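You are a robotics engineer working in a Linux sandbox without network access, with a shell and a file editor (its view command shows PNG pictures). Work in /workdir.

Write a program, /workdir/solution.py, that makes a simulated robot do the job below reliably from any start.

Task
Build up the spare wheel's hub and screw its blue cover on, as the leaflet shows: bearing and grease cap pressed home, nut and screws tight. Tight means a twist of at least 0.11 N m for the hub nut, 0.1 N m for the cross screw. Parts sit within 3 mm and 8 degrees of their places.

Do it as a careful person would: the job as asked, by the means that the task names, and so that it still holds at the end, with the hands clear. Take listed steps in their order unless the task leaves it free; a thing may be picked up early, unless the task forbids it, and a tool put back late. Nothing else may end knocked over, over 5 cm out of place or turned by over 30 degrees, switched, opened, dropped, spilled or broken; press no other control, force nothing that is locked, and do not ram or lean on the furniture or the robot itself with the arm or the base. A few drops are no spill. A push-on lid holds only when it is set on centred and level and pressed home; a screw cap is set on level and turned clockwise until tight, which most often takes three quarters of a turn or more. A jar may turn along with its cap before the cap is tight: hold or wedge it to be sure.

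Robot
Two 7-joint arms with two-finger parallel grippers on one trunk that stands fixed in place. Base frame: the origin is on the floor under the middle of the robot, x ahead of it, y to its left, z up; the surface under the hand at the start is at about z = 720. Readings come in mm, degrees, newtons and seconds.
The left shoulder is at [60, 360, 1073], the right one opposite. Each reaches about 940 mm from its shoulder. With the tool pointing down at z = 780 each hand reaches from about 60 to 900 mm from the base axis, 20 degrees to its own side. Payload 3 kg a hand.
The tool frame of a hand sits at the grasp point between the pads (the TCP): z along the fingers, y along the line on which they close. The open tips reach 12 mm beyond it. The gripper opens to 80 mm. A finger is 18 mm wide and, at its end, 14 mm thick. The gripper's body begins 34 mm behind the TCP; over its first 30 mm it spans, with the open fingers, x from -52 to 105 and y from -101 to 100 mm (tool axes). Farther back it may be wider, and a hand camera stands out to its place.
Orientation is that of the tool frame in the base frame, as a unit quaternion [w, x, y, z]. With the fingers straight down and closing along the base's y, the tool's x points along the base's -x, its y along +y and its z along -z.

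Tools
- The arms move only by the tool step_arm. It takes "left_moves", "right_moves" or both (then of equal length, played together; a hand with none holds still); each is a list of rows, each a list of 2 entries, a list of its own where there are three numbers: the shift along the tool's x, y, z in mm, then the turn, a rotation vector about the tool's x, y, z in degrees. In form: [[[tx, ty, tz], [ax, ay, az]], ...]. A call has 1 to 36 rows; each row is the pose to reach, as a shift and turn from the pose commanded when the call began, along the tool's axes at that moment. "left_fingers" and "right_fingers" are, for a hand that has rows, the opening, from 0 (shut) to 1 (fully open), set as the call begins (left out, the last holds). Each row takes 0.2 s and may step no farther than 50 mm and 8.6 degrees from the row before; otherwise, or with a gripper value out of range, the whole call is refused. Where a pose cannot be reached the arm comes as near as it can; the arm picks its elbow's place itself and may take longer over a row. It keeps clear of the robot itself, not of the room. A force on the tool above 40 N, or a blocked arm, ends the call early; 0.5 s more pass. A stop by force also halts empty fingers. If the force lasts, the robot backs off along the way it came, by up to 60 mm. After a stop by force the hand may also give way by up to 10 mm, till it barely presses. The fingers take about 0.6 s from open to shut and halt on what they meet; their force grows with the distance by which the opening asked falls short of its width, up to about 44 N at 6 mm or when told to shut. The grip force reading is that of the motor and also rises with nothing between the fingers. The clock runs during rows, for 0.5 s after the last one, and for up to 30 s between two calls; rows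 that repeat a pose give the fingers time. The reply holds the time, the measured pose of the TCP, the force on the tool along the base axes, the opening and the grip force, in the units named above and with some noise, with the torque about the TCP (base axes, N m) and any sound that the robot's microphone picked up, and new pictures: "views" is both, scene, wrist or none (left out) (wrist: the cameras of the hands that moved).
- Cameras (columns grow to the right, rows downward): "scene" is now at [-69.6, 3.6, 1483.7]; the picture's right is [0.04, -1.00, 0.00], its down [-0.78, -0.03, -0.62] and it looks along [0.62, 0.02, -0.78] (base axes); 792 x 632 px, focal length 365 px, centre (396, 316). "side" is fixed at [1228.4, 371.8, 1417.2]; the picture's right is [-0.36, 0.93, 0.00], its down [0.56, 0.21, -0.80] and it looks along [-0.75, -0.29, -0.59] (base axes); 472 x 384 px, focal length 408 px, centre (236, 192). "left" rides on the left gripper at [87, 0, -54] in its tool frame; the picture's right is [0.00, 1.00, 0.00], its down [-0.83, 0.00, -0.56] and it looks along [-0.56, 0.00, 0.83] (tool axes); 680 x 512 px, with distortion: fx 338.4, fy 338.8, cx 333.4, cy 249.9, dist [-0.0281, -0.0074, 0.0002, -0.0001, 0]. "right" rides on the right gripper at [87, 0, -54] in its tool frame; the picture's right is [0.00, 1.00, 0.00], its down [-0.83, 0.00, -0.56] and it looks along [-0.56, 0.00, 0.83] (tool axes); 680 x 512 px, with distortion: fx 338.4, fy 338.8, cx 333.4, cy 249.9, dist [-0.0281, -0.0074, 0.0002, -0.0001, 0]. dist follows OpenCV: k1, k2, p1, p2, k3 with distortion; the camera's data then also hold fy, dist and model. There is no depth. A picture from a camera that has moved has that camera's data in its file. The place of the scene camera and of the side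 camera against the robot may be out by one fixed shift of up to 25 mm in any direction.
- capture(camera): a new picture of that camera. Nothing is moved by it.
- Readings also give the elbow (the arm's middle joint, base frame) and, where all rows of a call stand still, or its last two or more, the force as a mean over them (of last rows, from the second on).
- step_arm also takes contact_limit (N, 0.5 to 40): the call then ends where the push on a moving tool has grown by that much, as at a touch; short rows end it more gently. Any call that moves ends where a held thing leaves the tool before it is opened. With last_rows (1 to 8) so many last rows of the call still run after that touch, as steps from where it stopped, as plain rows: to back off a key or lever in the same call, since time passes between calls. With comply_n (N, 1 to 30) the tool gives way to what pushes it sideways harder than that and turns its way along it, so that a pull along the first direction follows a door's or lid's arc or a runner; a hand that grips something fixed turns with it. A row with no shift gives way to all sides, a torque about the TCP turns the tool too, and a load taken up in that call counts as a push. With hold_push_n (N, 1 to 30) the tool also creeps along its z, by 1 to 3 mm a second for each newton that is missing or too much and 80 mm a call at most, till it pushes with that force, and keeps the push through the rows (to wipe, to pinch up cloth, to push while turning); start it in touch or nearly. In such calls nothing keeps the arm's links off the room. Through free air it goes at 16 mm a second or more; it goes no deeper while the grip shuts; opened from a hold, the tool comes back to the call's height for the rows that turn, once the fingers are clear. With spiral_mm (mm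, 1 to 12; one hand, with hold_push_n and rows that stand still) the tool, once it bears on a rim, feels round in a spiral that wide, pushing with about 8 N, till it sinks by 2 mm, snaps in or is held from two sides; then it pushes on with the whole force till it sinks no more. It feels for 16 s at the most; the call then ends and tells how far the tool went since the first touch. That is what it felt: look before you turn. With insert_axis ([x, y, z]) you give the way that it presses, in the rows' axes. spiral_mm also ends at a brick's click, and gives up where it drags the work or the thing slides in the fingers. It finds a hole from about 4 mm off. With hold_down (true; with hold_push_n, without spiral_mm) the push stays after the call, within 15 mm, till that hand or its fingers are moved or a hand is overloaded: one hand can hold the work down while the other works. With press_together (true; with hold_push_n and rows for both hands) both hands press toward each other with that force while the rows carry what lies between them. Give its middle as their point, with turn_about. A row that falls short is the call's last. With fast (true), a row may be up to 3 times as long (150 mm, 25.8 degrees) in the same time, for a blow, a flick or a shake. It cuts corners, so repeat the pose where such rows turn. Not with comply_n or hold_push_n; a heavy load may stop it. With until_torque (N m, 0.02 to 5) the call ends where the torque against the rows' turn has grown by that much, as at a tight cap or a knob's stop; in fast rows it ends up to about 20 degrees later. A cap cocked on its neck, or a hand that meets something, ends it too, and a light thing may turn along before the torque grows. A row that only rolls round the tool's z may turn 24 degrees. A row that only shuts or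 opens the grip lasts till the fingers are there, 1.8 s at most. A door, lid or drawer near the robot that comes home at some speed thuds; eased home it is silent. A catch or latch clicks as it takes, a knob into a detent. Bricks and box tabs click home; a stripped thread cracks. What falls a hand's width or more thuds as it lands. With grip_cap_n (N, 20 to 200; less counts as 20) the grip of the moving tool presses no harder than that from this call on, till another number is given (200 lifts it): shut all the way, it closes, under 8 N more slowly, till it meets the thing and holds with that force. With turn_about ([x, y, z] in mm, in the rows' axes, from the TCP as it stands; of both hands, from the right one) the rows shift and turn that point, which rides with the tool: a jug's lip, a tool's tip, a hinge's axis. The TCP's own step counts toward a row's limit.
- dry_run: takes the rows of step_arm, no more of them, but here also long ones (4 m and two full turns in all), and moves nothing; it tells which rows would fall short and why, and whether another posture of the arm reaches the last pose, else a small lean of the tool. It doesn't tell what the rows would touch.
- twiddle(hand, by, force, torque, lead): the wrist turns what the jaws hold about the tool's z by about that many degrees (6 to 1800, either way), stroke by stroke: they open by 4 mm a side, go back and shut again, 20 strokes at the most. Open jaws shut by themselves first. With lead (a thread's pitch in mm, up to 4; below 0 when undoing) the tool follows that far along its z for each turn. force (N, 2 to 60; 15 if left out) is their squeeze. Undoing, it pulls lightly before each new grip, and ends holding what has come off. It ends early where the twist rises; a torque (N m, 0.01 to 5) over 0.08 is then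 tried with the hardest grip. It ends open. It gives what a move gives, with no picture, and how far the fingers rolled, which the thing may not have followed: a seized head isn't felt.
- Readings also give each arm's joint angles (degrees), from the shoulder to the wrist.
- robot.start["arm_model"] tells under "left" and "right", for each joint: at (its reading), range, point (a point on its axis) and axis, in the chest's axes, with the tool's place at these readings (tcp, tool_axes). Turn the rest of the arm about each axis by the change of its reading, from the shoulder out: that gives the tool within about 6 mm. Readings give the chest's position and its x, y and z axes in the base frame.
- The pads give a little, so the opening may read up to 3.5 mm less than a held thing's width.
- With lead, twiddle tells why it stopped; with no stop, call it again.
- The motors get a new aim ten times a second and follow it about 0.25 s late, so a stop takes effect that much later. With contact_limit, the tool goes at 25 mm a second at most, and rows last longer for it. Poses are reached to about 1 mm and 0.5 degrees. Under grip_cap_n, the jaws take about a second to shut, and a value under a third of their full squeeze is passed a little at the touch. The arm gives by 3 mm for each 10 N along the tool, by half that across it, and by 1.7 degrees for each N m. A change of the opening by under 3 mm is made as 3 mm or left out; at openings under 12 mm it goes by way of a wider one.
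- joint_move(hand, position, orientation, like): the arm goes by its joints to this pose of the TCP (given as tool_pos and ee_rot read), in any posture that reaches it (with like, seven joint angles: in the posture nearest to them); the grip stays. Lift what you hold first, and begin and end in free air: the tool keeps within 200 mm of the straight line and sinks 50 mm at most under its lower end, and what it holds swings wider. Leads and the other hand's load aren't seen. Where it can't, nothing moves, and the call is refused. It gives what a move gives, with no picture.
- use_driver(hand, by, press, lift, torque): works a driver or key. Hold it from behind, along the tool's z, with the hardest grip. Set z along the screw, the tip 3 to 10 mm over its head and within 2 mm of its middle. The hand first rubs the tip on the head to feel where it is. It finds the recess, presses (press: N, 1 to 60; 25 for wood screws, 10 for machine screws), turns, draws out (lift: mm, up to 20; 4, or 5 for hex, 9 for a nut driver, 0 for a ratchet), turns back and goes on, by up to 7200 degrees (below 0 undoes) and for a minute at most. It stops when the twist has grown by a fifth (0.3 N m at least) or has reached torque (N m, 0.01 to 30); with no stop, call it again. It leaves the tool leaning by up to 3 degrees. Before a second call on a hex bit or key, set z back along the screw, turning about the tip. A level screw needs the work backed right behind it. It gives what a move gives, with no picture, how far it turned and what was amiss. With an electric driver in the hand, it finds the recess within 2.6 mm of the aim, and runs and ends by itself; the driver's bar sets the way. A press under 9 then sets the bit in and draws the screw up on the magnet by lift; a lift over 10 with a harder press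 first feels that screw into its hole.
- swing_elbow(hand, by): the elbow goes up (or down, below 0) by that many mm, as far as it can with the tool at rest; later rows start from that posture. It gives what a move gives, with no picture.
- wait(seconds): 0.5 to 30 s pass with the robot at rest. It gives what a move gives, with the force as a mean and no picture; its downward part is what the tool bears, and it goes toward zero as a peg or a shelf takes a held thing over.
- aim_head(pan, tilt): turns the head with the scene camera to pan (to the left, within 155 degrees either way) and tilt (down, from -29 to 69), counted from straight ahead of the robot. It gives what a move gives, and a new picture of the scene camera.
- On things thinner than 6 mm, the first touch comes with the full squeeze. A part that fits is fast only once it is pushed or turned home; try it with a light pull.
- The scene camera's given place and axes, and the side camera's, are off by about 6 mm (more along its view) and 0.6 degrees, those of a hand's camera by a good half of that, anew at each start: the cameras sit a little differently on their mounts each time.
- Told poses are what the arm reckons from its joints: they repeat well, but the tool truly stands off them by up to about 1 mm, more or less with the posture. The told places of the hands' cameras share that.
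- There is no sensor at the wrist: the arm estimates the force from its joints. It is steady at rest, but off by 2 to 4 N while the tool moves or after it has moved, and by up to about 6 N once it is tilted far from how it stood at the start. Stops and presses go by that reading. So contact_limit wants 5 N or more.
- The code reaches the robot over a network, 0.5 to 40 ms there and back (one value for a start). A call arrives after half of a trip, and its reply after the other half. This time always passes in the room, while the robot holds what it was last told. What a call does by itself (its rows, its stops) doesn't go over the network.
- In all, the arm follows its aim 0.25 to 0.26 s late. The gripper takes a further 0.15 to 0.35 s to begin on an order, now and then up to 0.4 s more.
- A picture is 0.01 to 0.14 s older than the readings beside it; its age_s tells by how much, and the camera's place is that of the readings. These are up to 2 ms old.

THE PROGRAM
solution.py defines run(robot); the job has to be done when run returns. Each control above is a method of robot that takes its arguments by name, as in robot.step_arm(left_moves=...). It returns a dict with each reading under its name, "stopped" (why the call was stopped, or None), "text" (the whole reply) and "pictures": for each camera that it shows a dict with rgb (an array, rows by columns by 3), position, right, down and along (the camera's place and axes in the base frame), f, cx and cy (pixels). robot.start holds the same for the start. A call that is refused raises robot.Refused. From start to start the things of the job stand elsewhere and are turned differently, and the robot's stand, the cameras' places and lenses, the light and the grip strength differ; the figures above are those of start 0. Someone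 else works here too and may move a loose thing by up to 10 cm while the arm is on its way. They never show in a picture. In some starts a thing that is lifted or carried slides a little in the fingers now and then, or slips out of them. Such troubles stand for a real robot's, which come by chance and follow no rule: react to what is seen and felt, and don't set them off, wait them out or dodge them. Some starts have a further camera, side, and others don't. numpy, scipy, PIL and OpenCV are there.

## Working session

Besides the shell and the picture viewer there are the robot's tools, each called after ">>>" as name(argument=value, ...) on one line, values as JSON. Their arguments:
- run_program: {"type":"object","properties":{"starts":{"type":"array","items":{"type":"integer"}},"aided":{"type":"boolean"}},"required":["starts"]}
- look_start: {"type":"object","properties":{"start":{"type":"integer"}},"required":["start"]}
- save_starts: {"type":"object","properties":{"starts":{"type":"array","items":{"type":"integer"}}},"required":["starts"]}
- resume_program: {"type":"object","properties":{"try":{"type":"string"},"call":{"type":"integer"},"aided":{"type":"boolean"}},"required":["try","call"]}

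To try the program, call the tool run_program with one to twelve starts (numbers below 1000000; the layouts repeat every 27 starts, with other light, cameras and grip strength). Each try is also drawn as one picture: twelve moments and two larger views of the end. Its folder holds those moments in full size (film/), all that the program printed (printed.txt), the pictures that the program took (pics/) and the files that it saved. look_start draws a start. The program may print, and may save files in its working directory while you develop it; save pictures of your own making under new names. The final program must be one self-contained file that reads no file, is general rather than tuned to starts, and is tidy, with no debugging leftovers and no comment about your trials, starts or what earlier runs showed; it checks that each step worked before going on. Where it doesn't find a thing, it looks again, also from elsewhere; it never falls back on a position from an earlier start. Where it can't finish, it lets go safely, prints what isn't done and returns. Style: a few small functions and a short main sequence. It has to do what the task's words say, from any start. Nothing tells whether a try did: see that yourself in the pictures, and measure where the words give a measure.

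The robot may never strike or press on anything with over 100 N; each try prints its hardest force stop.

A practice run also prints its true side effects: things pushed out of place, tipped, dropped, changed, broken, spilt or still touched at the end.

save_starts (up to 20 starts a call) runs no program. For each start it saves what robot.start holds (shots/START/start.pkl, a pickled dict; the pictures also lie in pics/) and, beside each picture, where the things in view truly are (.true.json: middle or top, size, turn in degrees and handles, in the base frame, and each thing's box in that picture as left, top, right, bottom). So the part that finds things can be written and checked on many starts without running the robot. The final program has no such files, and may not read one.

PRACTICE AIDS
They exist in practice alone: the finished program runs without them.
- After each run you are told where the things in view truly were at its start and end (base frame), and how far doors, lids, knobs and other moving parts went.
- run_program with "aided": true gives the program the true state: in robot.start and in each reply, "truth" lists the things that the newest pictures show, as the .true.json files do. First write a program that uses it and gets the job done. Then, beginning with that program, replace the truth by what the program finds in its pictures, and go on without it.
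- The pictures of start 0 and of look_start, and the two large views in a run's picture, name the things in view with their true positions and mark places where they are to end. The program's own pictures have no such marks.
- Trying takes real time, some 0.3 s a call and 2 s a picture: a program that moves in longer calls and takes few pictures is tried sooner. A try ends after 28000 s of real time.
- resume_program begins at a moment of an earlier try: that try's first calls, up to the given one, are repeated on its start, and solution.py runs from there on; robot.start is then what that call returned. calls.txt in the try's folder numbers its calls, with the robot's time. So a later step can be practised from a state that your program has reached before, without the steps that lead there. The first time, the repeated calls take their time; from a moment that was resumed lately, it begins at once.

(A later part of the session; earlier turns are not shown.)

```bash
cd /workdir; cat src/d_parts.py src/e_view.py src/f_wheel.py
```

```text
# ---------------------------------------------------------------- the parts

class Kind:
    """A part's shape, as cylinders (radius, from, to) along its axis with the one to hold first, and its colour."""

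    def __init__(self, name, colour, bodies, bore=0., bevel=.3, soft=False, count=1):
        self.name, self.colour, self.bodies, self.bore, self.count = name, colour, bodies, bore, count
        self.radius, self.half, self.bevel, self.two_sided = bodies[0][0], bodies[0][2], bevel, bore > 0
        self.soft, self.extent = soft, np.abs(bodies).max()
        self.toe_gap = 1.2 if self.half > 2 else .3   # how near to the floor the fingertips go for it


BEARING = Kind('bearing', 'red', [(16, -5, 5)], bore=6)
SPACER = Kind('spacer', 'grey', [(10, -5, 5)], bore=6.3)
SEAL = Kind('dust seal', 'orange', [(17, -3.5, 3.5)], bore=10.5, soft=True)
WASHER = Kind('washer', 'grey', [(12, -1, 1)], bore=6.3)
NUT = Kind('hub nut', 'gold', [(10.3, -5, 5)], bore=6)
CAP = Kind('grease cap', 'grey', [(25.3, -19.5, 19.2)], bevel=1.3)
BUSH = Kind('rubber bush', 'black', [(8, -5, 5)], bore=3.6, bevel=.6, soft=True, count=4)
SCREW = Kind('screw', 'steel', [(5.3, 7, 11), (2.7, -11, 7)], count=4)
DRIVER = Kind('screwdriver', 'gold', [(13.5, -11.5, 11.5), (16.8, 30, 85), (2.5, -112, -11.5)])
COVER = Kind('cover', 'blue', [(23, 0, 30), (62, 0, 14), (82, 0, 10), (132, -3, -1)])
HUB = Kind('hub', 'grey', [(25.5, 0, 45)])
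POST = Kind('post', 'grey', [(13, 0, 34), (8, 34, 43)])
VALVE = Kind('valve', 'black', [(4.5, 0, 28)])
BLADE_TIP = -114.5                                  # along the screwdriver, from the middle of its yellow collar


class Part:
    """A part where it was seen. axis points to its top; level is its height if it sits on a peg, stand or seat."""

    def __init__(self, kind, centre, axis=Z, score=1., level=None):
        self.kind, self.centre, self.axis, self.score, self.level = kind, centre, axis, score, level
        self.doubts, self.shifted = 0, False
        if kind.two_sided and self.axis[2] < 0:
            self.axis = -self.axis

    @property
    def tilt(self):
        return angle(self.axis, Z)

    @property
    def on_its_head(self):
        return self.tilt > 160

    def distance(self, points):
        return np.min([cylinder_distance(points, self.centre + self.axis * (a + b) / 2, self.axis, r, (b - a) / 2)
                       for r, a, b in self.kind.bodies], axis=0)

    def skin(self):
        return self.centre + skin(self.kind, self.axis[None])[0]

    def depth(self, way=Z):
        """How far the part reaches from its centre against a direction."""
        c = self.axis @ way
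        return max(r * np.sqrt(max(1 - c * c, 0)) - min(a * c, b * c) for r, a, b in self.kind.bodies)


def spokes(axes, toward, count):
    """For rows of axes: count radial directions round each, the first as near to toward as can be."""
    u = unit(toward + [1e-4, 2e-4, 0] - axes * dot(toward, axes)[:, None])
    a = np.arange(count)[:, None] * 2 * np.pi / count
    return u[:, None] * np.cos(a) + np.cross(axes, u)[:, None] * np.sin(a)


def skin(kind, axes):
    """For rows of axes: points all over a part, from its centre."""
    rays, rings = spokes(axes, -Z, 12), []
    for r, a, b in kind.bodies:
        rings += [(r, h) for h in np.linspace(a, b, 2 + int((b - a) / 5))] + [(.55 * r, a), (.55 * r, b)]
    return np.concatenate([rays * r + axes[:, None] * h for r, h in rings], 1)


def outline(kind, centres, axes, eye):
    """For rows of poses: points on the edges that an eye sees of a part, and the pieces of edge they stand for."""
    rays, up = spokes(axes, eye - centres, 16), axes[:, None]
    near, along = (dot(eye - centres, axes) > 0)[:, None, None], np.roll(rays, -4, 1) * np.pi / 8
    front = [13, 14, 15, 0, 1, 2, 3]
    r, a, b = kind.bodies[0]
    curves = [(rays * (r - kind.bevel) + up * np.where(near, b, a), along * r),
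              (rays[:, front] * r + up * np.where(near, a, b), along[:, front] * r)]
    if kind.bore:
        curves.append((rays * kind.bore + up * np.where(near, b, a), along * kind.bore))
    for r, a, b in kind.bodies:
        count = max(3, int((b - a) / 9))
        heights = np.linspace(a, b, 2 * count + 1)[1::2].repeat(2)[:, None]
        curves.append((rays[:, [4, 12] * count] * r + up * heights, up.repeat(2 * count, 1) * (b - a) / count))
    if kind is SCREW:
        curves.append((rays[:, ::4] * r + up * a, along[:, ::4] * r * 2))
    points, pieces = (np.concatenate(column, 1) for column in zip(*curves))
    return points + centres[:, None], pieces


def surface(kind, centres, axes, eye, face_only):
    """For rows of poses: points that an eye sees inside a part, and points that it sees just beside it."""
    rays, up = spokes(axes, eye - centres, 16), axes[:, None]
    near = np.sign(dot(eye - centres, axes))[:, None, None]
    r, a, b = kind.bodies[0]
    ends = near * np.array([-1] * 4 + [0] + [1] * 7 + [0] + [-1] * 3)[:, None]
    inside, beside = ([rays * (r + grow) + up * ((a + b) / 2 + ends * ((b - a) / 2 + grow))] for grow in (-1.4, 1.4))
    if face_only:
        inside = [rays * (r + kind.bore) / 2 + up * near * b]
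    if kind is SCREW:
        r, a, b = kind.bodies[1]
        heights = np.linspace(a + 1, b - 1, 8)[:, None]
        inside = [inside[0][:, ::2]] + [rays[:, [4, 12] * 4] * r * share + up * heights for share in (0, .5)]
        beside = [rays[:, [4, 12] * 4] * (r + 2.2) + up * (heights - 1.5), up * (a - 2.5), up * (kind.half + 2.5),
                  rays[:, [4, 12]] * (kind.radius + 2) + up * (kind.half - 2)]
    return (np.concatenate(points, 1) + centres[:, None] for points in (inside, beside))


# ---------------------------------------------------------------- pictures

def sample(image, px):
    """Values of an image at pixels, which are complex numbers: column + i row."""
    flat = np.ascontiguousarray(px, np.complex64).reshape(-1)
    padded = np.resize(flat, (len(flat) // 1024 + 1, 1024))
    values = cv2.remap(image, padded.view(np.float32).reshape(-1, 1024, 2), None, cv2.INTER_LINEAR)
    return values.reshape(-1, *image.shape[2:])[:len(flat)].reshape(px.shape + image.shape[2:])


def ramp(value, low, high):
    return np.clip((value - low) / (high - low), 0, 1)


def blurred(image, sigma):
    return cv2.GaussianBlur(image, (0, 0), sigma)


def backdrop(image, masks, size):
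    """The mean of an image round each pixel, taken within the mask that the pixel belongs to."""
    def mean(values, box=(int(size) * 2 + 1,) * 2):
        return cv2.blur(cv2.blur(cv2.blur(values, box), box), box)
    return sum(mask * mean(image * mask) / (mean(mask) + 1e-4) for mask in masks)


class View:
    """A picture and the camera that took it. mount is the camera's error: a shift and a turn in its own axes."""

    def __init__(self, picture, mount=np.zeros(6), opening=None):
        self.picture, self.maps, self.board, self.change = picture, {}, None, None
        self.log = blurred(np.log(picture['rgb'].astype(np.float32) + 12), .7)
        self.told = Rot.from_matrix(np.array([picture['right'], picture['down'], picture['along']])).as_matrix()
        self.free = np.ones(self.log.shape[:2], np.uint8)
        self.remount(mount)
        for side in (1, -1) if opening is not None else ():
            finger = (np.r_[FINGER, FINGER[-12:] - 18 * Z] + opening / 2 * Y) * [1, side, 1]
            for points in (finger, grid((0, 33), (0, side * 101), (-34,))):
                self.hide(picture['position'] + (points - CAMERA) @ np.c_[Y, np.cross(SIGHT, Y), SIGHT] @ self.told)

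    def remount(self, mount):
        self.eye = self.picture['position'] + mount[:3] @ self.told
        self.axes = Rot.from_rotvec(mount[3:], degrees=True).as_matrix() @ self.told

    def project(self, points):
        q, camera = (points - self.eye) @ self.axes.T, self.picture
        u = (q[..., 0] + 1j * q[..., 1]) / np.maximum(q[..., 2], 1)
        r2, k = np.minimum(u.real ** 2 + u.imag ** 2, 3), camera.get('dist', (0, 0))
        u = u * (1 + r2 * (k[0] + r2 * k[1]))
        return u.real * camera['f'] + camera['cx'] + 1j * (u.imag * camera.get('fy', camera['f']) + camera['cy'])

    def hide(self, points, margin=7):
        px = self.project(points)
        if len(px):
            hull = cv2.convexHull(np.c_[px.real, px.imag].clip(-3000, 3000).astype(np.int32))
            cv2.fillConvexPoly(self.free, hull, 0)
            cv2.polylines(self.free, [hull], True, 0, 2 * margin)

    def without(self, parts, screens=()):
        view = copy.copy(self)
        view.free = self.free.copy()
        for points in [part.skin() for part in parts] + [*screens]:
            view.hide(points[angle(points - self.eye, self.axes[2]) < 70], 2)
        return view

    def blueness(self):
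        """The same view, with edges only where blue ends."""
        view = copy.copy(self)
        view.maps, view.log = {}, .6 * (self.log[..., 2:] - self.log[..., :1]).repeat(3, 2)
        return view

    def since(self, old, rim):
        """The same view within a level rim, with a map of what differs from an older one from the same place."""
        before, now = (np.c_[px.real, px.imag] for px in (old.project(rim), self.project(rim)))
        warp, size, box = cv2.findHomography(before, now)[0], self.free.shape[::-1], np.ones((3, 3))
        view, within = copy.copy(self), cv2.fillPoly(np.zeros_like(self.free), [now.astype(np.int32)], 1)
        view.free = cv2.erode(within * self.free * cv2.warpPerspective(old.free, warp, size), box)
        usual = cv2.warpPerspective(old.log, warp, size)
        usual += backdrop(self.log - usual, [np.dstack([view.free] * 3).astype(np.float32)], 35)
        change = norm(self.log - self.log.clip(cv2.erode(usual, box), cv2.dilate(usual, box)))
        view.change = cv2.morphologyEx(ramp(change, .05, .4), cv2.MORPH_OPEN, box)
        view.log, view.maps = .6 * self.log, {}
        return view

    def shows(self, points):
        return sample(self.free, self.project(points))

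    def lookup(self, key, make, px):
        """Values at pixels of a map that runs from about -1 to 1. It is made when first needed, and kept in bytes."""
        if key not in self.maps:
            self.maps[key] = (make() * 100 + 128.5).clip(0, 255).astype(np.uint8)
        return (sample(self.maps[key], px) - np.float32(128)) / 100

    def edge_field(self, blur):
        """At each pixel, the doubled direction across the edge there, of length 1 for a clear edge."""
        gx, gy = (cv2.Sobel(self.log, -1, *order, scale=1 / 8) for order in ((1, 0), (0, 1)))
        xx, xy, yy = (cv2.transform(square, np.ones((1, 3))) for square in (gx * gx, gx * gy, gy * gy))
        field = np.dstack([xx - yy, 2 * xy]) / (xx + yy + .07 ** 2)[..., None]
        if self.board is not None:
            field *= 1 - np.minimum(blurred(np.abs(cv2.Laplacian(self.board, cv2.CV_32F)), 2) * 3, 1)[..., None]
        return blurred(field, blur)

    def agreement(self, px, tangents, blur):
        """From -1 to 1: how well the picture's edges run along these tangents."""
        field, double = self.lookup(blur, lambda: self.edge_field(blur), px), tangents * tangents
        return -(field[..., 0] * double.real + field[..., 1] * double.imag) / (np.abs(double) + 1e-9) * sample(self.free, px)

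    def nearest_edges(self, points, tangents, reach):
        """For points on a curve: the nearest edge across it, the normal there, and a weight."""
        px = self.project(points)
        along = self.project(points + .1 * tangents) - px
        along /= np.abs(along) + 1e-12
        steps = np.arange(-reach - 1, reach + 1.01, .5)
        line = px[:, None] + 1j * along[:, None] * steps
        profile = sum(sample(self.log, line + along[:, None] * shift) for shift in (-1.2, 0, 1.2)) / 3
        slope, steps = norm(profile[:, 2:] - profile[:, :-2]), steps[2:-2]
        before, here, after = slope[:, :-2], slope[:, 1:-1], slope[:, 2:]
        peak = (here >= before) & (here >= after)
        best = np.arange(len(px)), (np.sqrt(here) * peak * np.exp(-.5 * (steps / reach) ** 2)).argmax(1)
        a, b, c = before[best], here[best], after[best]
        shift = steps[best[1]] + .25 * np.clip((a - c) / (a - 2 * b + c - 1e-9), -2, 2)
        inside = sample(self.free, line).min(1) > .99
        return px + 1j * along * shift, 1j * along, np.clip(b / .15, 0, 1) * peak[best] * inside


def circle(centre, radius, count, axis=Z):
    """Points on a circle and its tangents there."""
    u, v = across(axis)
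    a = np.arange(count)[:, None] * 2 * np.pi / count
    return centre + radius * (u * np.cos(a) + v * np.sin(a)), v * np.cos(a) - u * np.sin(a)


def segment(first, last, count):
    return np.linspace(first, last, count), np.tile(unit(last - first), (count, 1))


def joined(curves):
    return tuple(np.concatenate(column) for column in zip(*curves))


def fit(views, model, start, spread, reaches):
    """Lays the curves model(x, view) on the pictures' edges. Returns x and the share of them that found one."""
    x, spread = np.array(start, float), np.array(spread, float)
    for reach in reaches:
        edges, normals, weights = joined([view.nearest_edges(*model(x, view), reach) for view in views])

        def misses(y):
            px = np.concatenate([view.project(model(y, view)[0]) for view in views])
            return ((px - edges) * normals.conj()).real
        miss = misses(x)
        slopes = np.stack([(misses(x + d) - miss) / 1e-3 for d in np.eye(len(x)) * 1e-3], 1)
        change = np.zeros(len(x))
        for _ in range(6):
            w = weights / (1 + ((miss + slopes @ change) / (.2 * reach)) ** 2)
            change = np.linalg.solve(slopes.T @ (slopes * w[:, None]) + np.diag(spread ** -2),
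                                     -slopes.T @ (w * miss) - (x - start) / spread ** 2)
        x = x + change
    shown = sum(view.shows(model(x, view)[0]).sum() for view in views)
    return x, ((np.abs(misses(x)) < .8) & (weights > .3)).sum() / (shown + 10)


def best_shift(view, curves, shifts, blur):
    """The shift that lays the curves best on the picture's edges, and how well."""
    points, tangents = curves
    px = view.project(points + shifts[:, None])
    scores = view.agreement(px, view.project(points + tangents + shifts[:, None]) - px, blur).mean(1)
    return shifts[scores.argmax()], scores.max()


# ---------------------------------------------------------------- finding the wheel

RINGS = ((75.8, 0.), (123.8, 31.), (138.9, 44.7))     # radius and height of the wheel's sharp circles


def wheel_rings(centre, count=90):
    return joined([circle(centre + height * Z, radius, count) for radius, height in RINGS])


def find_wheel(view):
    """The middle of the wheel's floor in one picture, and how well it matches."""
    rings = wheel_rings(np.zeros(3), 24)
    centre, _ = best_shift(view, rings, grid(np.arange(300, 760, 4), np.arange(-120, 360, 4), (DISC,)), 1.5)
    return best_shift(view, wheel_rings(np.zeros(3)), centre + grid(*[np.arange(-6, 7)] * 2, (-4, 0, 4)), 1)


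def wheel_model(x, view):
    """x: the camera's mount, the middle of the wheel's floor and its turn."""
    view.remount(x[:6])
    holes = [circle(x[6:9] + turn(Z, x[9]) @ [*post, 31.3], 2.9, 12) for post in POSTS]
    return joined([wheel_rings(x[6:9])] + holes)


def calibrate(views, centre):
    """The camera's mount, the wheel's middle and turn from pictures of the bare wheel, and how well they fit."""
    x = np.r_[np.zeros(6), centre, 0]
    spread = np.array([3, 3, 4, .4, .4, .4, 5, 5, .1, .05])
    x, _ = fit(views, lambda y, view: tuple(part[:90] for part in wheel_model(y, view)), x, spread, (12, 12, 8))
    return fit(views, wheel_model, x, spread, (5, 4, 3, 2, 2))


def learn_site(arm, centre):
    """Looks at the bare wheel from four sides, to learn where it stands and how the hand's camera sits."""
    side = 1 if arm.side == 'left' else -1
    for attempt in range(3):
        arm.site, views = Site(centre), []
        for distance, yaw, pitch in ((270, 0, -25), (200, 30, -10), (200, -70, -15), (200, -140, 0)):
            choices = [facing(side * (yaw + 12 * attempt + change), pitch) for change in (0, 25, -25)]
            view = arm.look_at(centre + 12 * Z, distance, choices)
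            if view and not views:
                centre[:2] = find_wheel(view)[0][:2]
            views += [view] if view else []
        if len(views) > 2:
            x, share = calibrate(views, centre)
            if share > .6:
                arm.mount, arm.site = x[:6], Site(x[6:9], x[9])
                return
    raise GiveUp('the wheel could not be measured')


def find_leaflet(view):
    """The y and the yaw of the leaflet, seen from the wheel: it is lighter than what lies round it."""
    behind, y, yaw = grid((0, 15, 30), np.arange(-170., 120, 4), np.arange(-14., 15, 2)).T
    feet = find_wheel(view)[0] - DISC * Z + leaflet_foot(y, yaw) + behind[:, None] * X
    axes = turn(Z, yaw) @ turn(Y, LEAFLET_LEAN)

    def light(grow):
        corners = np.array([(0, -215 - grow, 60), (0, -215 - grow, 309 + grow)])
        corners = np.r_[corners, corners[::-1] * [1, -1, 1]]
        rim = np.concatenate([np.linspace(a, b, 16) for a, b in zip(corners, corners[1:])])
        return sample(view.log.mean(2), view.project(feet[:, None] + rim @ axes.swapaxes(1, 2)))
    contrast = np.clip(light(-6) - light(6), -.2, .6).mean(1)
    best = contrast.argmax()
    return y[best], yaw[best], 225. if contrast[best] > .2 else 330.
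```

```bash
cd /workdir; cat src/g_find.py src/h_grasp.py
```

```text
# ---------------------------------------------------------------- finding the parts

def tints(rgb):
    """How red and how yellow a colour is."""
    r, g, b = np.moveaxis(rgb, -1, 0)
    return np.stack([(r - g) / (r + g + 3), (g - b) / (g + b + 3)], -1)


def wood_tint(site, views):
    board = site.at(0, 0, 0) + grid(np.arange(-70, 225, 6), np.arange(235, 455, 6), (BOARD,)) @ site.axes.T
    seen = [sample(view.picture['rgb'], view.project(board[view.shows(board) > .99])) for view in views]
    return np.median(tints(np.concatenate(seen).astype(float)), 0)


def colour_map(rgb, colour, wood, masks, size):
    """From 0 to 1: how well each pixel matches a part's colour. masks: the board, and what is beside it."""
    red, yellow = np.moveaxis(tints(rgb) - wood, -1, 0).astype(np.float32)
    if colour == 'red':
        return ramp(red, .06, .2) * ramp(yellow, .08, 0)
    if colour == 'orange':
        return ramp(red, .1, .2) * ramp(yellow, .05, .15)
    if colour == 'gold':
        return ramp(red, .17, .1) * ramp(yellow, .08, .22)
    if colour == 'dark':
        light = np.log(rgb[..., 0] + 6)
        return ramp(backdrop(light, masks, size) - light, .2, 1.)
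    warmth, light = np.clip(red + yellow, -.3, .03), np.log(rgb[..., 2] + 3)
    usual = backdrop(warmth, masks, size)
    grey = np.clip((usual - warmth) / np.maximum(usual + .24, .1), -.3, 1)
    light = light - backdrop(light, masks, size)
    if colour == 'black':
        return grey * (.6 + .4 * ramp(light, .1, -.4)) * ramp(light, .8, .4) + .2 * ramp(light, -.1, -.6)
    if colour == 'steel':
        return np.maximum(grey * ramp(light, -.5, 0), ramp(warmth, -.04, -.12) * ramp(light, .1, .6))
    return grey


def mark_board(site, view):
    """Marks the board in a picture, so that its edge does not pass for a part's."""
    rim = [(-300, 100), (-300, BOARD_SIDE - .8), (BOARD_END - .4, BOARD_SIDE - .8), (BOARD_END - .4, 100)]
    px = view.project(np.concatenate([np.linspace(site.at(*rim[i - 1], BOARD), site.at(*rim[i], BOARD), 40)
                                      for i in range(4)]))
    view.board = np.zeros_like(view.free)
    cv2.fillPoly(view.board, [np.c_[px.real, px.imag].clip(-3000, 3000).round().astype(np.int32)], 1)


def colour_at(site, view, colour, points):
    def make():
        if colour == 'changed':
            return .3 * view.change
        if view.board is None:
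            mark_board(site, view)
        masks = [(mask * view.free).astype(np.float32) for mask in (view.board, 1 - view.board)]
        return colour_map(blurred(view.picture['rgb'].astype(np.float32), 1), colour, site.wood, masks, 25)
    return view.lookup(colour, make, view.project(points))


def worth(view, points):
    """How much a picture tells about points: it should be near, steep and out of the shade."""
    sight, px, green = view.eye - points, view.project(points), view.picture['rgb'][..., 1]
    light = view.lookup('light', lambda: ramp(blurred(np.log(green + np.float32(12)), 5), 2.4, 4.1), px).clip(0) ** 2
    return sample(view.free, px) * light * (200 / norm(sight)) ** 2 * (sight[..., 2] / norm(sight)) ** 3


def worth_near(view, place):
    return worth(view, place + grid((-7, 7), (-7, 7), (0,))).mean()


def match(site, views, kind, centres, axes, blur):
    """For rows of poses: how well the pictures show such a part there, by its edges and its colour."""
    total = weight = 0
    colour = 'dark' if kind is BUSH and site.ground(centres.mean(0)) > BOARD else kind.colour
    colour = colour if views[0].change is None or kind is DRIVER else 'changed'
    weights = np.array([worth_near(view, centres.mean(0)) for view in views]) + 1e-4
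    for view, w in zip(views, weights / weights.max()):
        if view.board is None:
            mark_board(site, view)
        points, pieces = outline(kind, centres, axes, view.eye)
        px = view.project(points)
        pieces = view.project(points + pieces) - px
        lengths = np.abs(pieces)
        shown = (sample(view.free, px) * lengths).sum(1) / lengths.sum(1)
        edges = (view.agreement(px, pieces, blur) * lengths).sum(1) / lengths.sum(1)
        inside, beside = (colour_at(site, view, colour, p).mean(1) 
                          for p in surface(kind, centres, axes, view.eye, colour == 'red'))
        total += w * (2 * edges if kind is CAP else edges + (inside - beside) * shown ** 2)
        weight += w * shown
    return total / (weight + .1)


def resting(site, kind, places, axes):
    """The heights of the centres of parts that rest on the ground at these places."""
    points = skin(kind, axes)
    return (site.ground(places[:, None] + points) - points[..., 2]).max(1)


def unsupported(site, kind, centres, axes):
    """For rows of leaning poses: the gap to a second support, which is the other floor or the wall."""
    points = centres[:, None] + skin(kind, axes)
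    heights, on_board = points[..., 2] - site.ground(points), site.ground(points) == BOARD
    gaps = np.maximum(np.where(on_board, heights, 9).min(1), np.where(on_board, 9, heights).min(1))
    return np.minimum(gaps, np.abs(WALL - site.local(points)[..., 1].max(1)))


def tilted(tilt, heading):
    t, h = np.radians(tilt), np.radians(heading)
    return np.stack([np.sin(t) * np.cos(h), np.sin(t) * np.sin(h), np.cos(t)], -1)


def search_pose(site, views, kind, place, tilts, rounds=5, level=None, headings=(0, 360)):
    """The best pose near a place with a tilt in this range, by a random search that narrows in."""
    leaning = tilts[1] > tilts[0] and level is None
    afloat = leaning and (kind is DRIVER or site.ground(place) > BOARD)
    random, count = np.random.default_rng(0), (120 if tilts[1] > tilts[0] else 50) * rounds
    sliding = kind is SCREW and rounds < 3           # a first guess may be anywhere from a screw's shank to its head
    first, reach = count * (8 if kind is DRIVER else 4 if sliding else 1), .3 * kind.radius + 2 + .2 * rounds
    centres = place + random.uniform(-1, 1, (first, 3)) * (2 if afloat and kind is DRIVER else reach)
    axes = tilted(random.uniform(*tilts, first), random.uniform(*headings, first))
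    centres -= sliding * axes * random.uniform(-3, 9, (first, 1))
    for spread, blur in ((2, 2.5), (1.2, 1.5), (.7, 1), (.4, 1), (0, 1))[:rounds]:
        if not afloat or spread == 2 and kind is not DRIVER:
            centres[:, 2] = level or resting(site, kind, centres, axes)
        scores = match(site, views, kind, centres, axes, blur)
        if leaning and not afloat:
            scores -= .02 * np.minimum(unsupported(site, kind, centres, axes), 7)
        best = np.argsort(-scores)[:10].repeat(count // 25)
        part = Part(kind, centres[best[0]], axes[best[0]], scores[best[0]], level)
        centres = centres[best] + random.normal(0, spread * .7, (len(best), 3))
        axes = unit(axes[best] + random.normal(0, spread / min(kind.extent, 60), (len(best), 3)))
        axes = tilted(np.clip(angle(axes, Z), *tilts), angle_about(Z, X, axes))
    return part


def locate(site, views, kind, place, rounds=5):
    """The pose that best explains a part near a place. It may stand, lie or lean, which is less likely."""
    views = sorted(views, key=lambda view: -worth_near(view, place))[:3 if rounds > 2 else 2]
    ways = [((0, 0), 0), ((8, 20 if kind is CAP else 60), .04)]
    if kind is SCREW:
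        ways = [((80, 80), 0), ((180, 180), .03), ((25, 135), .04)]
    elif kind in (BUSH, SPACER, NUT):
        ways.insert(1, ((90, 90), .05))
    elif kind is not CAP:
        ways.append(((60, 90), .08))
    found = [(search_pose(site, views, kind, place, tilts, rounds), doubt) for tilts, doubt in ways[:rounds]]
    return max(found, key=lambda pair: pair[0].score - pair[1])[0]


def seated(site, views, kind, place):
    """The best match for a part that stands upright on a seat near this place."""
    views = sorted(views, key=lambda view: -worth_near(view, place))[:3]
    return search_pose(site, views, kind, place, (0, 0), level=place[2])


def refine(views, part, spread, reaches=(3, 2, 2)):
    """Fits a part's outline to the pictures' edges. spread: how far it may shift (x, y, z) and lean."""
    def posed(x):
        return part.centre + x[:3], unit(part.axis + np.radians(x[3:]) @ across(part.axis))

    def model(x, view):
        points, pieces = outline(part.kind, *(value[None] for value in posed(x)), view.eye)
        return points[0], unit(pieces[0])
    x, share = fit(views, model, np.zeros(5), [*spread, spread[3]], reaches)
    return Part(part.kind, *posed(x), part.score, part.level), share


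def top_view(site, views, height):
    """Places on a grid of 1 mm over the board and the table, and their colours as all pictures show them."""
    targets = site.local(np.array([view.target for view in views]))
    reach = .7 * norm(views[0].eye - views[0].target) + 10
    xs, ys = (np.arange(low, high) for low, high in zip(np.maximum(targets.min(0)[:2] - reach, (-300, -600)),
                                                        np.minimum(targets.max(0)[:2] + reach, (480, WALL - 2))))
    places = site.at(0, 0, 0) + grid(xs, ys, (0,)).reshape(len(xs), len(ys), 3) @ site.axes.T
    places[..., 2] = site.ground(places) + height
    rgb = total = 0
    for view in views:
        weight = worth(view, places)[..., None] ** 2
        rgb, total = rgb + sample(view.picture['rgb'], view.project(places)) * weight, total + weight
    return places, (rgb / (total + 1e-9)).astype(np.float32), total[..., 0] > 1e-3


def spots(places, image, usable, size, count, least=.05):
    """The middles of the clearest blobs of about this radius."""
    blobs = blurred(image * usable, size * .6)
    peaks = np.argwhere((blobs == cv2.dilate(blobs, np.ones((9, 9)))) & (blobs > least) & usable)
    return [places[i, j] for i, j in sorted(peaks, key=lambda ij: -blobs[tuple(ij)])[:count]]


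def candidates(site, views, kind, count, known):
    """Poses that parts of a kind may have, beside those that are known."""
    if kind is DRIVER:
        return [lying_driver(site, views, place) for place in yellow_spots(site, views)]
    places, rgb, seen = top_view(site, views, 39 if kind is CAP else 5)
    ground = site.ground(places)
    usable = seen & (site.distance(places * [1, 1, 0] + Z * np.maximum(ground + 8, BOARD + 8)[..., None]) > 1.5)
    usable &= ground <= BOARD
    for part in known + site.fittings:
        usable &= part.distance(places) > 2
    size = max(.9 * kind.radius, 5)
    masks = [(usable & (ground == level)).astype(np.float32) for level in (BOARD, TABLE)]
    image = colour_map(blurred(rgb, .7), kind.colour, site.wood, masks, 2.5 * size)
    found = spots(places, image, usable, size, 3 if kind.colour in ('red', 'orange', 'gold') else 20)
    rough = sorted((locate(site, views, kind, place, 2) for place in found), key=lambda part: -part.score)
    return [locate(site, views, kind, part.centre) for part in rough[:count + 3] if part.score > .25]


def yellow_spots(site, views):
    """Places where the screwdriver's collar may be."""
    places, rgb, seen = top_view(site, views, 15)
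    return spots(places, colour_map(blurred(rgb, .7), 'gold', site.wood, None, None), seen, 12, 2, .15)


def lying_driver(site, views, place):
    """The screwdriver with its collar near a place. If it does not lie flat, the collar is where all see yellow."""
    views = sorted(views, key=lambda view: -worth_near(view, place))[:3]
    flat = search_pose(site, views, DRIVER, place, (86.5, 87), level=site.ground(place) + 12.3)
    if flat.score > 1.2 and site.ground(place) <= BOARD:
        return flat
    places = place * [1, 1, 0] + grid(*[np.arange(-45, 46, 3)] * 2, np.arange(TABLE, FLANGE + 70, 3))
    yellow = sum(colour_at(site, view, 'gold', places).clip(0) for view in views)
    yellow = blurred(yellow.reshape(31, 31, -1), 2).ravel()
    collar = places[(yellow >= .85 * yellow.max()) & (norm(places - places[yellow.argmax()]) < 25)].mean(0)
    free = search_pose(site, views, DRIVER, collar, (45, 135))
    return free if free.score > flat.score + .25 * (norm(free.centre - flat.centre) < 12) else flat


def find_parts(site, views, wanted):
    """Adds to the list the parts that these pictures show, and returns them; wanted says how many of each kind."""
    parts, known = site.parts, len(site.parts)
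    views = [view.without([] if site.fitted else site.fittings) for view in views]
    for group in ([DRIVER], [CAP], [BEARING], [SEAL], [NUT], [WASHER], [SPACER, BUSH, SCREW]):
        views = [view.without(parts, site.screens() if group == [CAP] else ()) for view in views]
        left = {kind: wanted[kind] for kind in group if wanted.get(kind)}
        found = [part for kind in left for part in candidates(site, views, kind, left[kind], parts)]
        for part in sorted(found, key=lambda part: -part.score):
            apart = all(other.distance(part.skin()).min() > -2.5 and other.distance(part.centre) > 1 for other in parts)
            enough = .7 if part.kind is DRIVER else .55
            if part.score > enough + .1 * site.in_vain(part) and apart and left[part.kind]:
                parts.append(part)
                left[part.kind] -= 1
    return parts[known:]


# ---------------------------------------------------------------- planning a grasp

class Grasp:
    """A tool pose on a part that is this wide between the pads. offset, axis and up are in the tool's axes."""

    def __init__(self, part, p, R, width, square=True):
        self.part, self.p, self.R, self.width, self.square = part, p, R, width, square
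        self.opening, self.least = width + 10, .3 * width if square else 2.5
        self.pivot = None                             # the point about which the screwdriver swivels between the pads
        self.measured = False
        self.offset, self.axis, self.up = (part.centre - p) @ R, part.axis @ R, Z @ R

    def before(self, distance):
        return self.p - unit(self.R[:, 2] - Z) * distance

    def load(self):
        return self.carried(np.zeros(3), np.eye(3)).skin()

    def carried(self, p, R):
        """The part with the tool at this pose."""
        return Part(self.part.kind, p + R @ self.offset, R @ self.axis)


def room(site, p, R, opening, parts):
    """For rows of tool poses: the hand's clearance from what is fixed, and from the loose parts."""
    hand = hand_points(p, R, opening)
    fixed = np.minimum(site.distance(hand), site.floor_distance(hand) + 2.2).min(-1)
    near = [part for part in parts if norm(part.centre - p).min() < 160]
    return fixed, np.min([part.distance(hand).min(-1) for part in near] + [fixed + 50], axis=0)


def toes(p, R, width):
    """For rows of tool poses: the corners of the fingertips, opened for parts of these widths."""
    corners = grid((-9, 9), (-14, -1e-3, 1e-3, 14), (TIP,))
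    corners = corners + np.sign(corners * Y) * (width / 2 + 5)[:, None, None]
    return p[:, None] + corners @ R.swapaxes(1, 2)


def over_wheel(site, part, p, R, width):
    """Raises tool poses on a part that lies on the wheel, to keep the hand off the tyre."""
    if site.ground(part.centre) <= BOARD or part.level:
        return p
    return p + np.clip(2.7 - site.distance(hand_points(p, R, width + 10)).min(1), 0, 6)[:, None] * Z


def square_poses(site, part, leans):
    """Tool poses with the pads along a part's round side, at these angles to its axis; their widths and costs."""
    kind = part.kind
    level = unit(np.cross(part.axis, Z)) if part.tilt > 5 else site.axes[:, 0]
    level = unit(level - part.axis * (level @ part.axis))
    around, lean, sideways = grid(np.arange(0, 360, 10), leans, (-7, -5, -2.5, 0, 2.5, 5, 7)).T
    y = turn(part.axis, around) @ level
    z = -part.axis * np.cos(np.radians(lean))[:, None] - np.cross(y, part.axis) * np.sin(np.radians(lean))[:, None]
    keep = (z[:, 2] < -.55) & (np.abs(y[:, 2]) < .3)
    R, sideways = np.stack([np.cross(y, z), y, z], -1)[keep], sideways[keep]
    _, a, b = kind.bodies[0]
    a, width = max(a, b - 22), np.full(len(R), 2. * kind.radius)
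    line = part.centre + np.linspace(a, b, 21)[:, None] * part.axis
    p = line[10] - R[:, :, 0] * sideways[:, None] - R[:, :, 2] * (TIP - max((b - a) / 2, 4.5))
    corners = toes(p, R, width)
    short = kind.toe_gap - site.floor_distance(corners).min(1)
    if part.tilt < 30:
        short = np.maximum(short, -9 - ((corners - part.centre) @ part.axis).min(1) - kind.half)
    p = p - R[:, :, 2] * (np.maximum(short, 0) / -R[:, 2, 2])[:, None]
    p = over_wheel(site, part, p, R, width)
    hold = on_pads(kind, line, p, R) * (b - a) / min(b - a, 8)
    return p, R, width, (sideways / 5) ** 2 + 4 * (np.abs(sideways) > 5) + np.where(hold < .4, np.inf, 6 * (1 - np.minimum(hold, 1)) ** 2)


def pinch_poses(site, part):
    """Level pinches from any side with the fingertips down by the floor, which can move a part but not right it."""
    yaw, pitch, sideways = grid(np.arange(-180, 180, 10), np.r_[-50:31:5, 33.5], (-6, -3, 0, 3, 6)).T
    R, points = facing(yaw, pitch), part.skin()
    along = R[:, :, 1] @ (points - part.centre).T
    width, middle = np.ptp(along, axis=1), (along.max(1) + along.min(1)) / 2
    p = part.centre + R[:, :, 1] * middle[:, None] + np.cross(R[:, :, 1], Z) * sideways[:, None]
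    p -= R[:, :, 2] * TIP + R[:, :, 0] * np.clip(pitch / 5, -6, 6)[:, None]
    corners = toes(p, R, width)
    p[:, 2] += np.maximum((site.ground(corners) + part.kind.toe_gap - corners[..., 2]).max(1), -3 if part.on_its_head else -6)
    p = over_wheel(site, part, p, R, width)
    hold, slant = on_pads(part.kind, points, p, R), np.sin(2 * np.radians(angle(R[:, :, 1], part.axis)))
    return p, R, width, 4 * slant ** 2 + np.where(hold < .25, np.inf, 12 * (1 - np.minimum(hold, .8)) ** 2)


def on_pads(kind, points, p, R):
    """For rows of tool poses: the share of the points that lie between the pads."""
    q = (points - p[:, None]) @ R
    return ((np.abs(q[..., 0]) < 7.5) & (q[..., 2] < TIP - min(kind.toe_gap, 1)) & (q[..., 2] > -7)).mean(1)


def grasps(arm, part, leans=None, among=None):
    """Grasps that are free and in reach, the best first: square ones at these leans, or else pinches."""
    site = arm.site
    others = [other for other in (among or site.parts) + site.fittings if other.distance(part.centre) > 0]
    p, R, width, cost = pinch_poses(site, part) if leans is None else square_poses(site, part, leans)
    cost += (angle(R[:, :, 2], -Z) / 30) ** 2 + (R[:, 2, 1] / .12) ** 2
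    tried = sum((norm(p - failed.p) < 10) & (norm((R - failed.R).reshape(-1, 9)) < .6) for failed in site.failures)
    cost += np.where(tried < 2, 5. * tried, np.inf)
    body = p[:, None] + BODY @ R.swapaxes(1, 2)
    cost[(site.local(body)[..., 1].max(1) > WALL - 2.5) | (site.floor_distance(body).min(1) < 2)] = np.inf
    order = np.argsort(cost)[:min(np.isfinite(cost).sum(), 700)]
    if not len(order):
        return
    p, R, width, cost = p[order], R[order], width[order], cost[order]
    for back in (0, 12, 30, 50):
        fixed, loose = room(site, p - unit(R[:, :, 2] - Z) * back, R, width + 10, others)
        cost += (np.maximum(7 - fixed, 0) / 3) ** 2 + (np.maximum(6 - loose, 0) / 3) ** 2
        cost[(fixed < 2.4) | (loose < .5)] = np.inf
    order = np.argsort(cost)[:np.isfinite(cost).sum()]
    for batch in range(0, min(len(order), 240), 40):
        for total, i in sorted((cost[i] + .6 * arm.effort(p[i], R[i]), i) for i in order[batch:batch + 40]):
            grasp = Grasp(part, p[i], R[i], width[i], leans is not None)
            if np.isfinite(total) and np.isfinite(arm.effort(grasp.before(50), R[i])):
                yield grasp


def any_grasp(arm, part, among=None):
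    """A grasp that can at least move a part, or None."""
    return next(chain(grasps(arm, part, np.arange(-150, 151, 5), among), grasps(arm, part, None, among)), None)


def stuck_parts(arm):
    """The parts that no grasp reaches, even when all others that can be taken away are gone."""
    left, count = [part for part in arm.site.parts if part.kind is not DRIVER], None
    fixed = [part for part in arm.site.parts if part.kind is DRIVER]
    while count != len(left):
        count = len(left)
        for part in list(left):
            if any_grasp(arm, part, left + fixed):
                left.remove(part)
    return left
```

```bash
cd /workdir; cat src/i_stock.py src/j_fetch.py
```

```text
# ---------------------------------------------------------------- keeping track of the parts

# where to look, and the hand's yaw for it: on the side of the wheel where the parts lie, round the wheel, from high up
STATIONS = ((-50, 310, 0), (70, 310, 0), (170, 290, -60), (275, 285, -150), (270, 415, -110), (160, 425, -90),
            (50, 425, -90), (-60, 425, -70))
OUTSKIRTS = ((-180, 400, -70), (-180, 240, -70), (-230, 80, -140), (-210, -130, -140), (-90, -280, 40),
             (90, -280, 40), (200, -150, 40), (220, 140, 0), (390, 240, -30), (390, 410, -60))
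LOOKOUTS = ((0, 0, -40), (30, 330, -70), (260, 230, -30), (-210, 120, -110), (0, -280, 40), (210, -130, 20))


def survey(arm, stations=STATIONS):
    """Looks over the board and the table, from other sides each time, and lists the parts still to be fitted."""
    site, views, attempt = arm.site, [], arm.site.surveys % 6
    site.surveys += 1
    arm.release(80)
    for x, y, yaw in stations:
        target = site.at(x + (0, 35, -35)[attempt % 3], y, BOARD)
        yaws = yaw + (0, -35, 35)[attempt % 3] + np.array([0, -25, 25, -50, 50])
        view = arm.look_at(target, 175 + 40 * (attempt // 3), [facing(a, b) for b in (-28, -15, 0) for a in yaws])
        views += [view] if view else []
    site.wood = wood_tint(site, views)
    seats = [(SCREW, site.at(x, y, BOARD + 11)) for x, y in STANDS] + [(WASHER, site.at(*PEG, BOARD + 11))]
    parts = [seated(site, views, kind, place) for kind, place in seats if site.unfitted[kind]]
    site.parts = [part for part in site.parts if site.ground(part.centre) > BOARD]
    site.parts += [part for part in parts if part.score > .75]
    find_parts(site, views, site.missing())


def wheel_views(arm):
    """Steep pictures of the wheel from three sides, always from the same places."""
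    arm.release(80)
    return [arm.look_at(arm.site.at(0, 0, FLANGE) + 45 * tilted(90, yaw + 180), 210,
                        [facing(yaw + change, -22) for change in (0, 25, -25)]) for yaw in (40, -50, -140)]


def wheel_changes(site, views):
    """Views of what looks different on the wheel from before, but for the places where parts have been fitted."""
    fitted = [Part(POST, site.at(*post, FLANGE - 33)) for post in site.turned] if site.fitted else site.fittings[:1]
    fitted += [] if site.fitted else [Part(BUSH, site.at(*post, DISC + 38)) for post in POSTS]
    rim = circle(site.at(0, 0, FLANGE - 5), TYRE - 20, 36)[0]
    return [new.since(old, rim).without(fitted) for old, new in zip(site.wheel_before, views)
            if old and new and norm(old.eye - new.eye) < 10]


def fallen_part(site, views, kind):
    """The pose on the wheel that best explains the changes as a part of this kind."""
    span = np.arange(-TYRE, TYRE)
    places = site.at(0, 0, 0) + grid(span, span, (FLANGE,)).reshape(len(span), -1, 3)
    places[..., 2] = site.ground(places) + min(kind.half, kind.radius)
    shown = [view.shows(places).astype(np.float32) for view in views]
    image = sum(sample(view.change, view.project(places)) * w for view, w in zip(views, shown)) / (sum(shown) + .5)
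    for place in spots(places, image, places[..., 2] > DISC, 1.3 * max(kind.radius, 7), 1, .12):
        return locate(site, views, kind, locate(site, views, kind, place, 3).centre)


def search_wheel(arm, kind):
    """Looks for a part that may have fallen onto the wheel. Tells whether there is one."""
    site = arm.site
    part = fallen_part(site, wheel_changes(site, wheel_views(arm)), kind)
    if part and part.score > .1 * site.in_vain(part) + .1:
        site.parts.append(part)
    return part in site.parts


def search_driver(arm):
    """Looks from high up, all round the wheel, for the screwdriver's yellow collar, and then closely at it."""
    site = arm.site
    arm.release(80)
    for x, y, yaw in LOOKOUTS:
        view = arm.look_at(site.at(x, y, BOARD), 380, [facing(yaw + change, -25) for change in (0, 25, -25, 50, -50)])
        if view and any(look_for(arm, {DRIVER: 1}, place) for place in yellow_spots(site, [view])):
            return True
    return False


def search_fallen(arm, kind):
    return search_driver(arm) if kind is DRIVER else search_wheel(arm, kind)


def search(arm, kind):
    """The next of ever wider searches for a part: beside the wheel, where it may have fallen, and in the gap."""
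    site = arm.site
    count = site.searches[kind] = site.searches.get(kind, 0) + 1
    if count > 14:
        raise GiveUp(f'no {kind.name} was found')
    if count in (2, 4, 7, 9, 13):
        if site.dropped:
            search_fallen(arm, kind)
    elif count in (5, 11) and kind not in (CAP, DRIVER):
        rake_out(arm, kind)
    else:
        survey(arm, STATIONS + OUTSKIRTS * (count > (1 if site.dropped else 6)))


def parts_of(arm, kind):
    """The known parts of a kind, the easiest first. Searches till there is one."""
    site = arm.site
    while not any(part.kind is kind for part in site.parts):
        search(arm, kind)
    return sorted((part for part in site.parts if part.kind is kind),
                  key=lambda part: part.tilt / 50 - min(part.score, 1) - min(site.distance(part.centre) / 40, 1))


def look_for(arm, wanted, place):
    """Looks from several sides for parts that have come to lie near a place, and adds them to the list."""
    site = arm.site
    place = np.r_[place[:2], site.ground(place) + 5]
    yaw = -110 if site.local(place)[0] > 200 else -70 if site.local(place)[1] > 380 else -10
    distance, sides, pitches = (230, (45, -25, -95), (-12, -25)) if wanted.get(DRIVER) else (150, (25, -25), (-28, -15, -40))
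    views = [arm.look_at(place, distance, [facing(yaw + side + a, b) for b in pitches for a in (0, 25, -25, 50, -50)])
             for side in sides]
    return find_parts(site, [view for view in views if view], wanted) if any(views) else []


def still_there(arm, part):
    """Checks a part from where the hand is, if it can be seen well. In doubt it is looked for anew."""
    site, heading = arm.site, angle_about(Z, X, part.axis)
    view = arm.look().without([other for other in site.parts if other is not part])
    part.check = (0, 0, Z)
    hidden = part.kind is DRIVER and view.shows(part.centre - 8 * part.axis[None]) < 1
    if hidden or site.ground(part.centre) > BOARD or part.doubts > 1:
        return True
    like = search_pose(site, [view], part.kind, part.centre, (part.tilt,) * 2, level=part.level,
                       headings=(heading - 8, heading + 8))
    sight = unit(part.centre - view.eye)
    shift = np.cross(sight, np.cross(like.centre - part.centre, sight)) * [1, 1, 0]
    rival = 0 if part.level or part.doubts or sight[2] > -.6 else locate(site, [view], part.kind, part.centre).score - .12
    part.check = (like.score, rival, shift)
    enough = (.3 if part.kind is DRIVER else .42) * min(part.score, 1.2) / (1 + part.doubts)
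    if like.score > max(enough, rival) and norm(shift) < 2.5 + part.doubts:
        part.centre = part.centre + .4 * shift
        return True
    site.parts.remove(part)
    for found in look_for(arm, {part.kind: 1}, part.centre):
        found.doubts = part.doubts + 1 if norm(found.centre - part.centre) < 10 else 0
    return False


# ---------------------------------------------------------------- picking parts up

def take(arm, grasp):
    """Picks a part up, after a last look at it."""
    site, part, kind = arm.site, grasp.part, grasp.part.kind
    site.failures.append(grasp)
    arm.release(grasp.opening)
    arm.go(grasp.before(50), grasp.R)
    site.failures.pop()
    grasp.p = grasp.p - part.centre
    if not still_there(arm, part):
        raise Retry(f'the {kind.name} lies elsewhere')
    grasp.p += part.centre
    near = grasp.before(min(part.centre[2] + part.depth(-Z) + TIP + 5 - grasp.p[2], 40))
    site.parts.remove(part)
    site.failures.append(grasp)
    arm.lost = part
    if kind is DRIVER and not site.driver_out:
        site.driver_home, site.driver_out = site.driver_home if at_home(site, part) else part, True
    for goal in (near, grasp.p):
        if arm.feel(goal, step=4, force=8) and norm(arm.p - goal) > 2:
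            raise Retry(f'a finger met something beside the {kind.name}')
        arm.settle(goal, grasp.R)
    if kind is WASHER and not part.level:
        arm.feel(grasp.p - 3 * Z, step=.5, force=5)
        st(arm, '  floor %.1f' % (arm.p[2] - grasp.p[2]))
    arm.grip(20 if kind.soft else 200)
    st(arm, '  grip %s sq %d pitch %d w %.1f' % (kind.name, grasp.square, angle_about(grasp.R[:, 1], grasp.R[:, 2], -Z), grasp.width))
    if not (.7 * grasp.width if grasp.square and not kind.soft else grasp.least) < arm.opening < grasp.width + 2:
        raise Retry(f'the fingers missed the {kind.name}')
    arm.held = Grasp(grasp.carried(grasp.p, grasp.R), arm.p, arm.R, grasp.width, grasp.square)
    arm.held.offset[1] *= not grasp.square
    arm.held.pivot = grasp.pivot
    site.searches[kind] = 0
    arm.move(grasp.before(45), grasp.R, step=15)
    site.failures.pop()


def holds(arm, grasp, place, tilt=0., yaws=np.arange(-180, 180, 15), standing=False):
    """Tool poses that bring a part's middle to a place, or stand it there, the best first. tilt None: as it lay."""
    site = arm.site
    lean = angle_about(Y, -Z, grasp.up if tilt is None else grasp.axis)
    R = facing(np.array(yaws), np.sign(lean) * (abs(lean) - (tilt or 0)))
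    p = place - R @ grasp.offset
    if standing:
        p[:, 2] = place[2] - (grasp.load() @ R[0, 2]).min()
    others = [part for part in site.parts if part is not grasp.part]
    fixed, loose = np.min([room(site, p + up * Z, R, grasp.opening, others) for up in (0, 30)], axis=0)
    free = np.flatnonzero((fixed > 2.4) & (loose > 3))
    costs = [arm.effort(p[i], R[i]) + arm.effort(p[i] + 30 * Z, R[i]) + (angle(R[i, :, 0], arm.R[:, 0]) / 90) ** 2
             + (max(10 - fixed[i], 0) / 5) ** 2 for i in free]
    return [(p[i], R[i]) for cost, i in sorted(zip(costs, free)) if np.isfinite(cost)]


def hover(arm, pose, rise):
    p, R = pose
    arm.go(p + (rise + 20) * Z, R)
    arm.move(p + rise * Z, R)
    arm.settle(p + rise * Z, R, .3)


def sink(arm, height, slack, step):
    """Lowers the held part till it bears, feeling round for the opening if it lands more than slack too high."""
    for _ in range(2):
        arm.feel(arm.p * [1, 1, 0] + (height - 3) * Z, step)
        if arm.p[2] < height + slack:
            return
        st(arm, '  spiral %.1f' % (arm.p[2] - height))
        arm.hold(3, hold_push_n=6, spiral_mm=4, insert_axis=(-Z @ arm.R).tolist())
    if arm.p[2] > height + slack:
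        raise Retry(f'the {arm.held.part.kind.name} did not go in')


def lower(arm, pose, rise, slack, step=2.):
    hover(arm, pose, rise)
    sink(arm, pose[0][2], slack, step)


def let_go(arm, rise=40.):
    arm.release(arm.held.opening)
    arm.lost = None
    arm.move(arm.p + rise * Z, step=15)


def free_places(site):
    """Places just over the board with room all round, the roomiest first."""
    places = site.at(0, 0, 0) + grid(np.arange(30, 200, 10), np.arange(270, 380, 10), (BOARD + 1.5,)) @ site.axes.T
    near = np.min([site.distance(places)] + [part.distance(places) for part in site.parts], axis=0)
    return places[np.argsort(-np.minimum(near, 55) + .05 * norm(places - site.at(90, 330, BOARD)))[:12:3]]


def upright_spot(arm, grasp):
    """A tool pose that stands a grasped part on the board, or a screw in a stand; None if there is none."""
    site, screw = arm.site, grasp.part.kind is SCREW
    places = [site.at(x, y, BOARD + 2) for x, y in STANDS] if screw else free_places(site)
    places = [place for place in places if all(part.distance(place) > 9 for part in site.parts if part is not grasp.part)]
    tilts = () if not grasp.square else (0,) if screw else (0, 15, 30)
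    return next((pose for tilt in tilts for place in places for pose in holds(arm, grasp, place, tilt, standing=True)), None)


def righting_grasp(arm, part):
    """A grasp by which a part can be stood upright in the open, or None."""
    for leans in (np.r_[-35:51:5], np.r_[-45:56:5] if part.kind is SCREW else np.r_[-60:76:5]):
        for grasp in islice(grasps(arm, part, leans), 0, 20, 4):
            if (part.shifted or arm.effort(grasp.p, grasp.R) < EASY) and upright_spot(arm, grasp):
                return grasp


def lying_spot(arm, grasp):
    """A tool pose that lays a grasped part down as it lay, if it can be where it is easy to right. A part that
    stood on its head is leaned till it topples."""
    tilts = (125, 235, 135, 225, 140, 220, None) if grasp.part.on_its_head else (None,)
    poses = [pose for tilt in tilts for place in free_places(arm.site)
             for pose in holds(arm, grasp, place, tilt, standing=True)]
    poses.sort(key=lambda pose: arm.effort(*pose) > EASY)
    for p, R in poses[:24:2]:
        if righting_grasp(arm, grasp.carried(p - 1.5 * Z, R)):
            return p, R
    if not poses:
        raise GiveUp(f'there is no room to put the {grasp.part.kind.name} down')
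    return poses[0]


def set_down(arm):
    """Puts the held part down in the open, upright if the hand can turn it so."""
    grasp, kind = arm.held, arm.held.part.kind
    pose = upright_spot(arm, grasp)
    into_stand = pose and kind is SCREW
    p, R = pose or lying_spot(arm, grasp)
    print('  set down', kind.name, bool(pose), arm.site.local(p).round())
    lower(arm, (p, R), *((12, 4, 1) if into_stand else (8, 20)))
    let_go(arm)
    centre = p + R @ grasp.offset - 2 * Z
    if into_stand:
        arm.site.parts.append(Part(kind, centre, level=BOARD + 11))
    else:
        for part in look_for(arm, {kind: 1}, centre):
            part.shifted = True


def shifting_grasp(arm, parts):
    """A grasp that improves how one of these parts lies, or moves another out of its way; None if there is none."""
    for plan in (righting_grasp, any_grasp):
        for grasp in filter(None, (plan(arm, part) for part in parts)):
            return grasp
    stuck = stuck_parts(arm)
    for part in (part for part in parts if part not in stuck):
        neighbours = sorted(arm.site.parts, key=lambda other: other.distance(part.centre))
        return next(filter(None, (any_grasp(arm, other) for other in neighbours if other.kind is not DRIVER)), None)


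def fetch(arm, kind, goal, leans=(0,), **options):
    """Takes a part, in several goes if it lies badly. Returns the tool pose that has it upright at the goal."""
    if arm.held:
        lay_driver_back(arm)
    arm.site.wheel_before = arm.site.wheel_before or wheel_views(arm)
    for _ in range(8):
        parts = parts_of(arm, kind)
        direct = (grasp for part in parts if part.tilt < 5 and arm.site.ground(part.centre) <= BOARD
                  for grasp in islice(grasps(arm, part, leans), 10))
        for grasp in direct:
            if holds(arm, grasp, goal, **options):
                take(arm, grasp)
                for pose in holds(arm, arm.held, goal, **options):
                    return pose
                raise Retry(f'the {kind.name} is not held well')
        grasp = shifting_grasp(arm, parts)
        if grasp:
            take(arm, grasp)
            set_down(arm)
        else:
            rake_out(arm, kind)
    raise Retry(f'the {kind.name} could not be brought upright')
```

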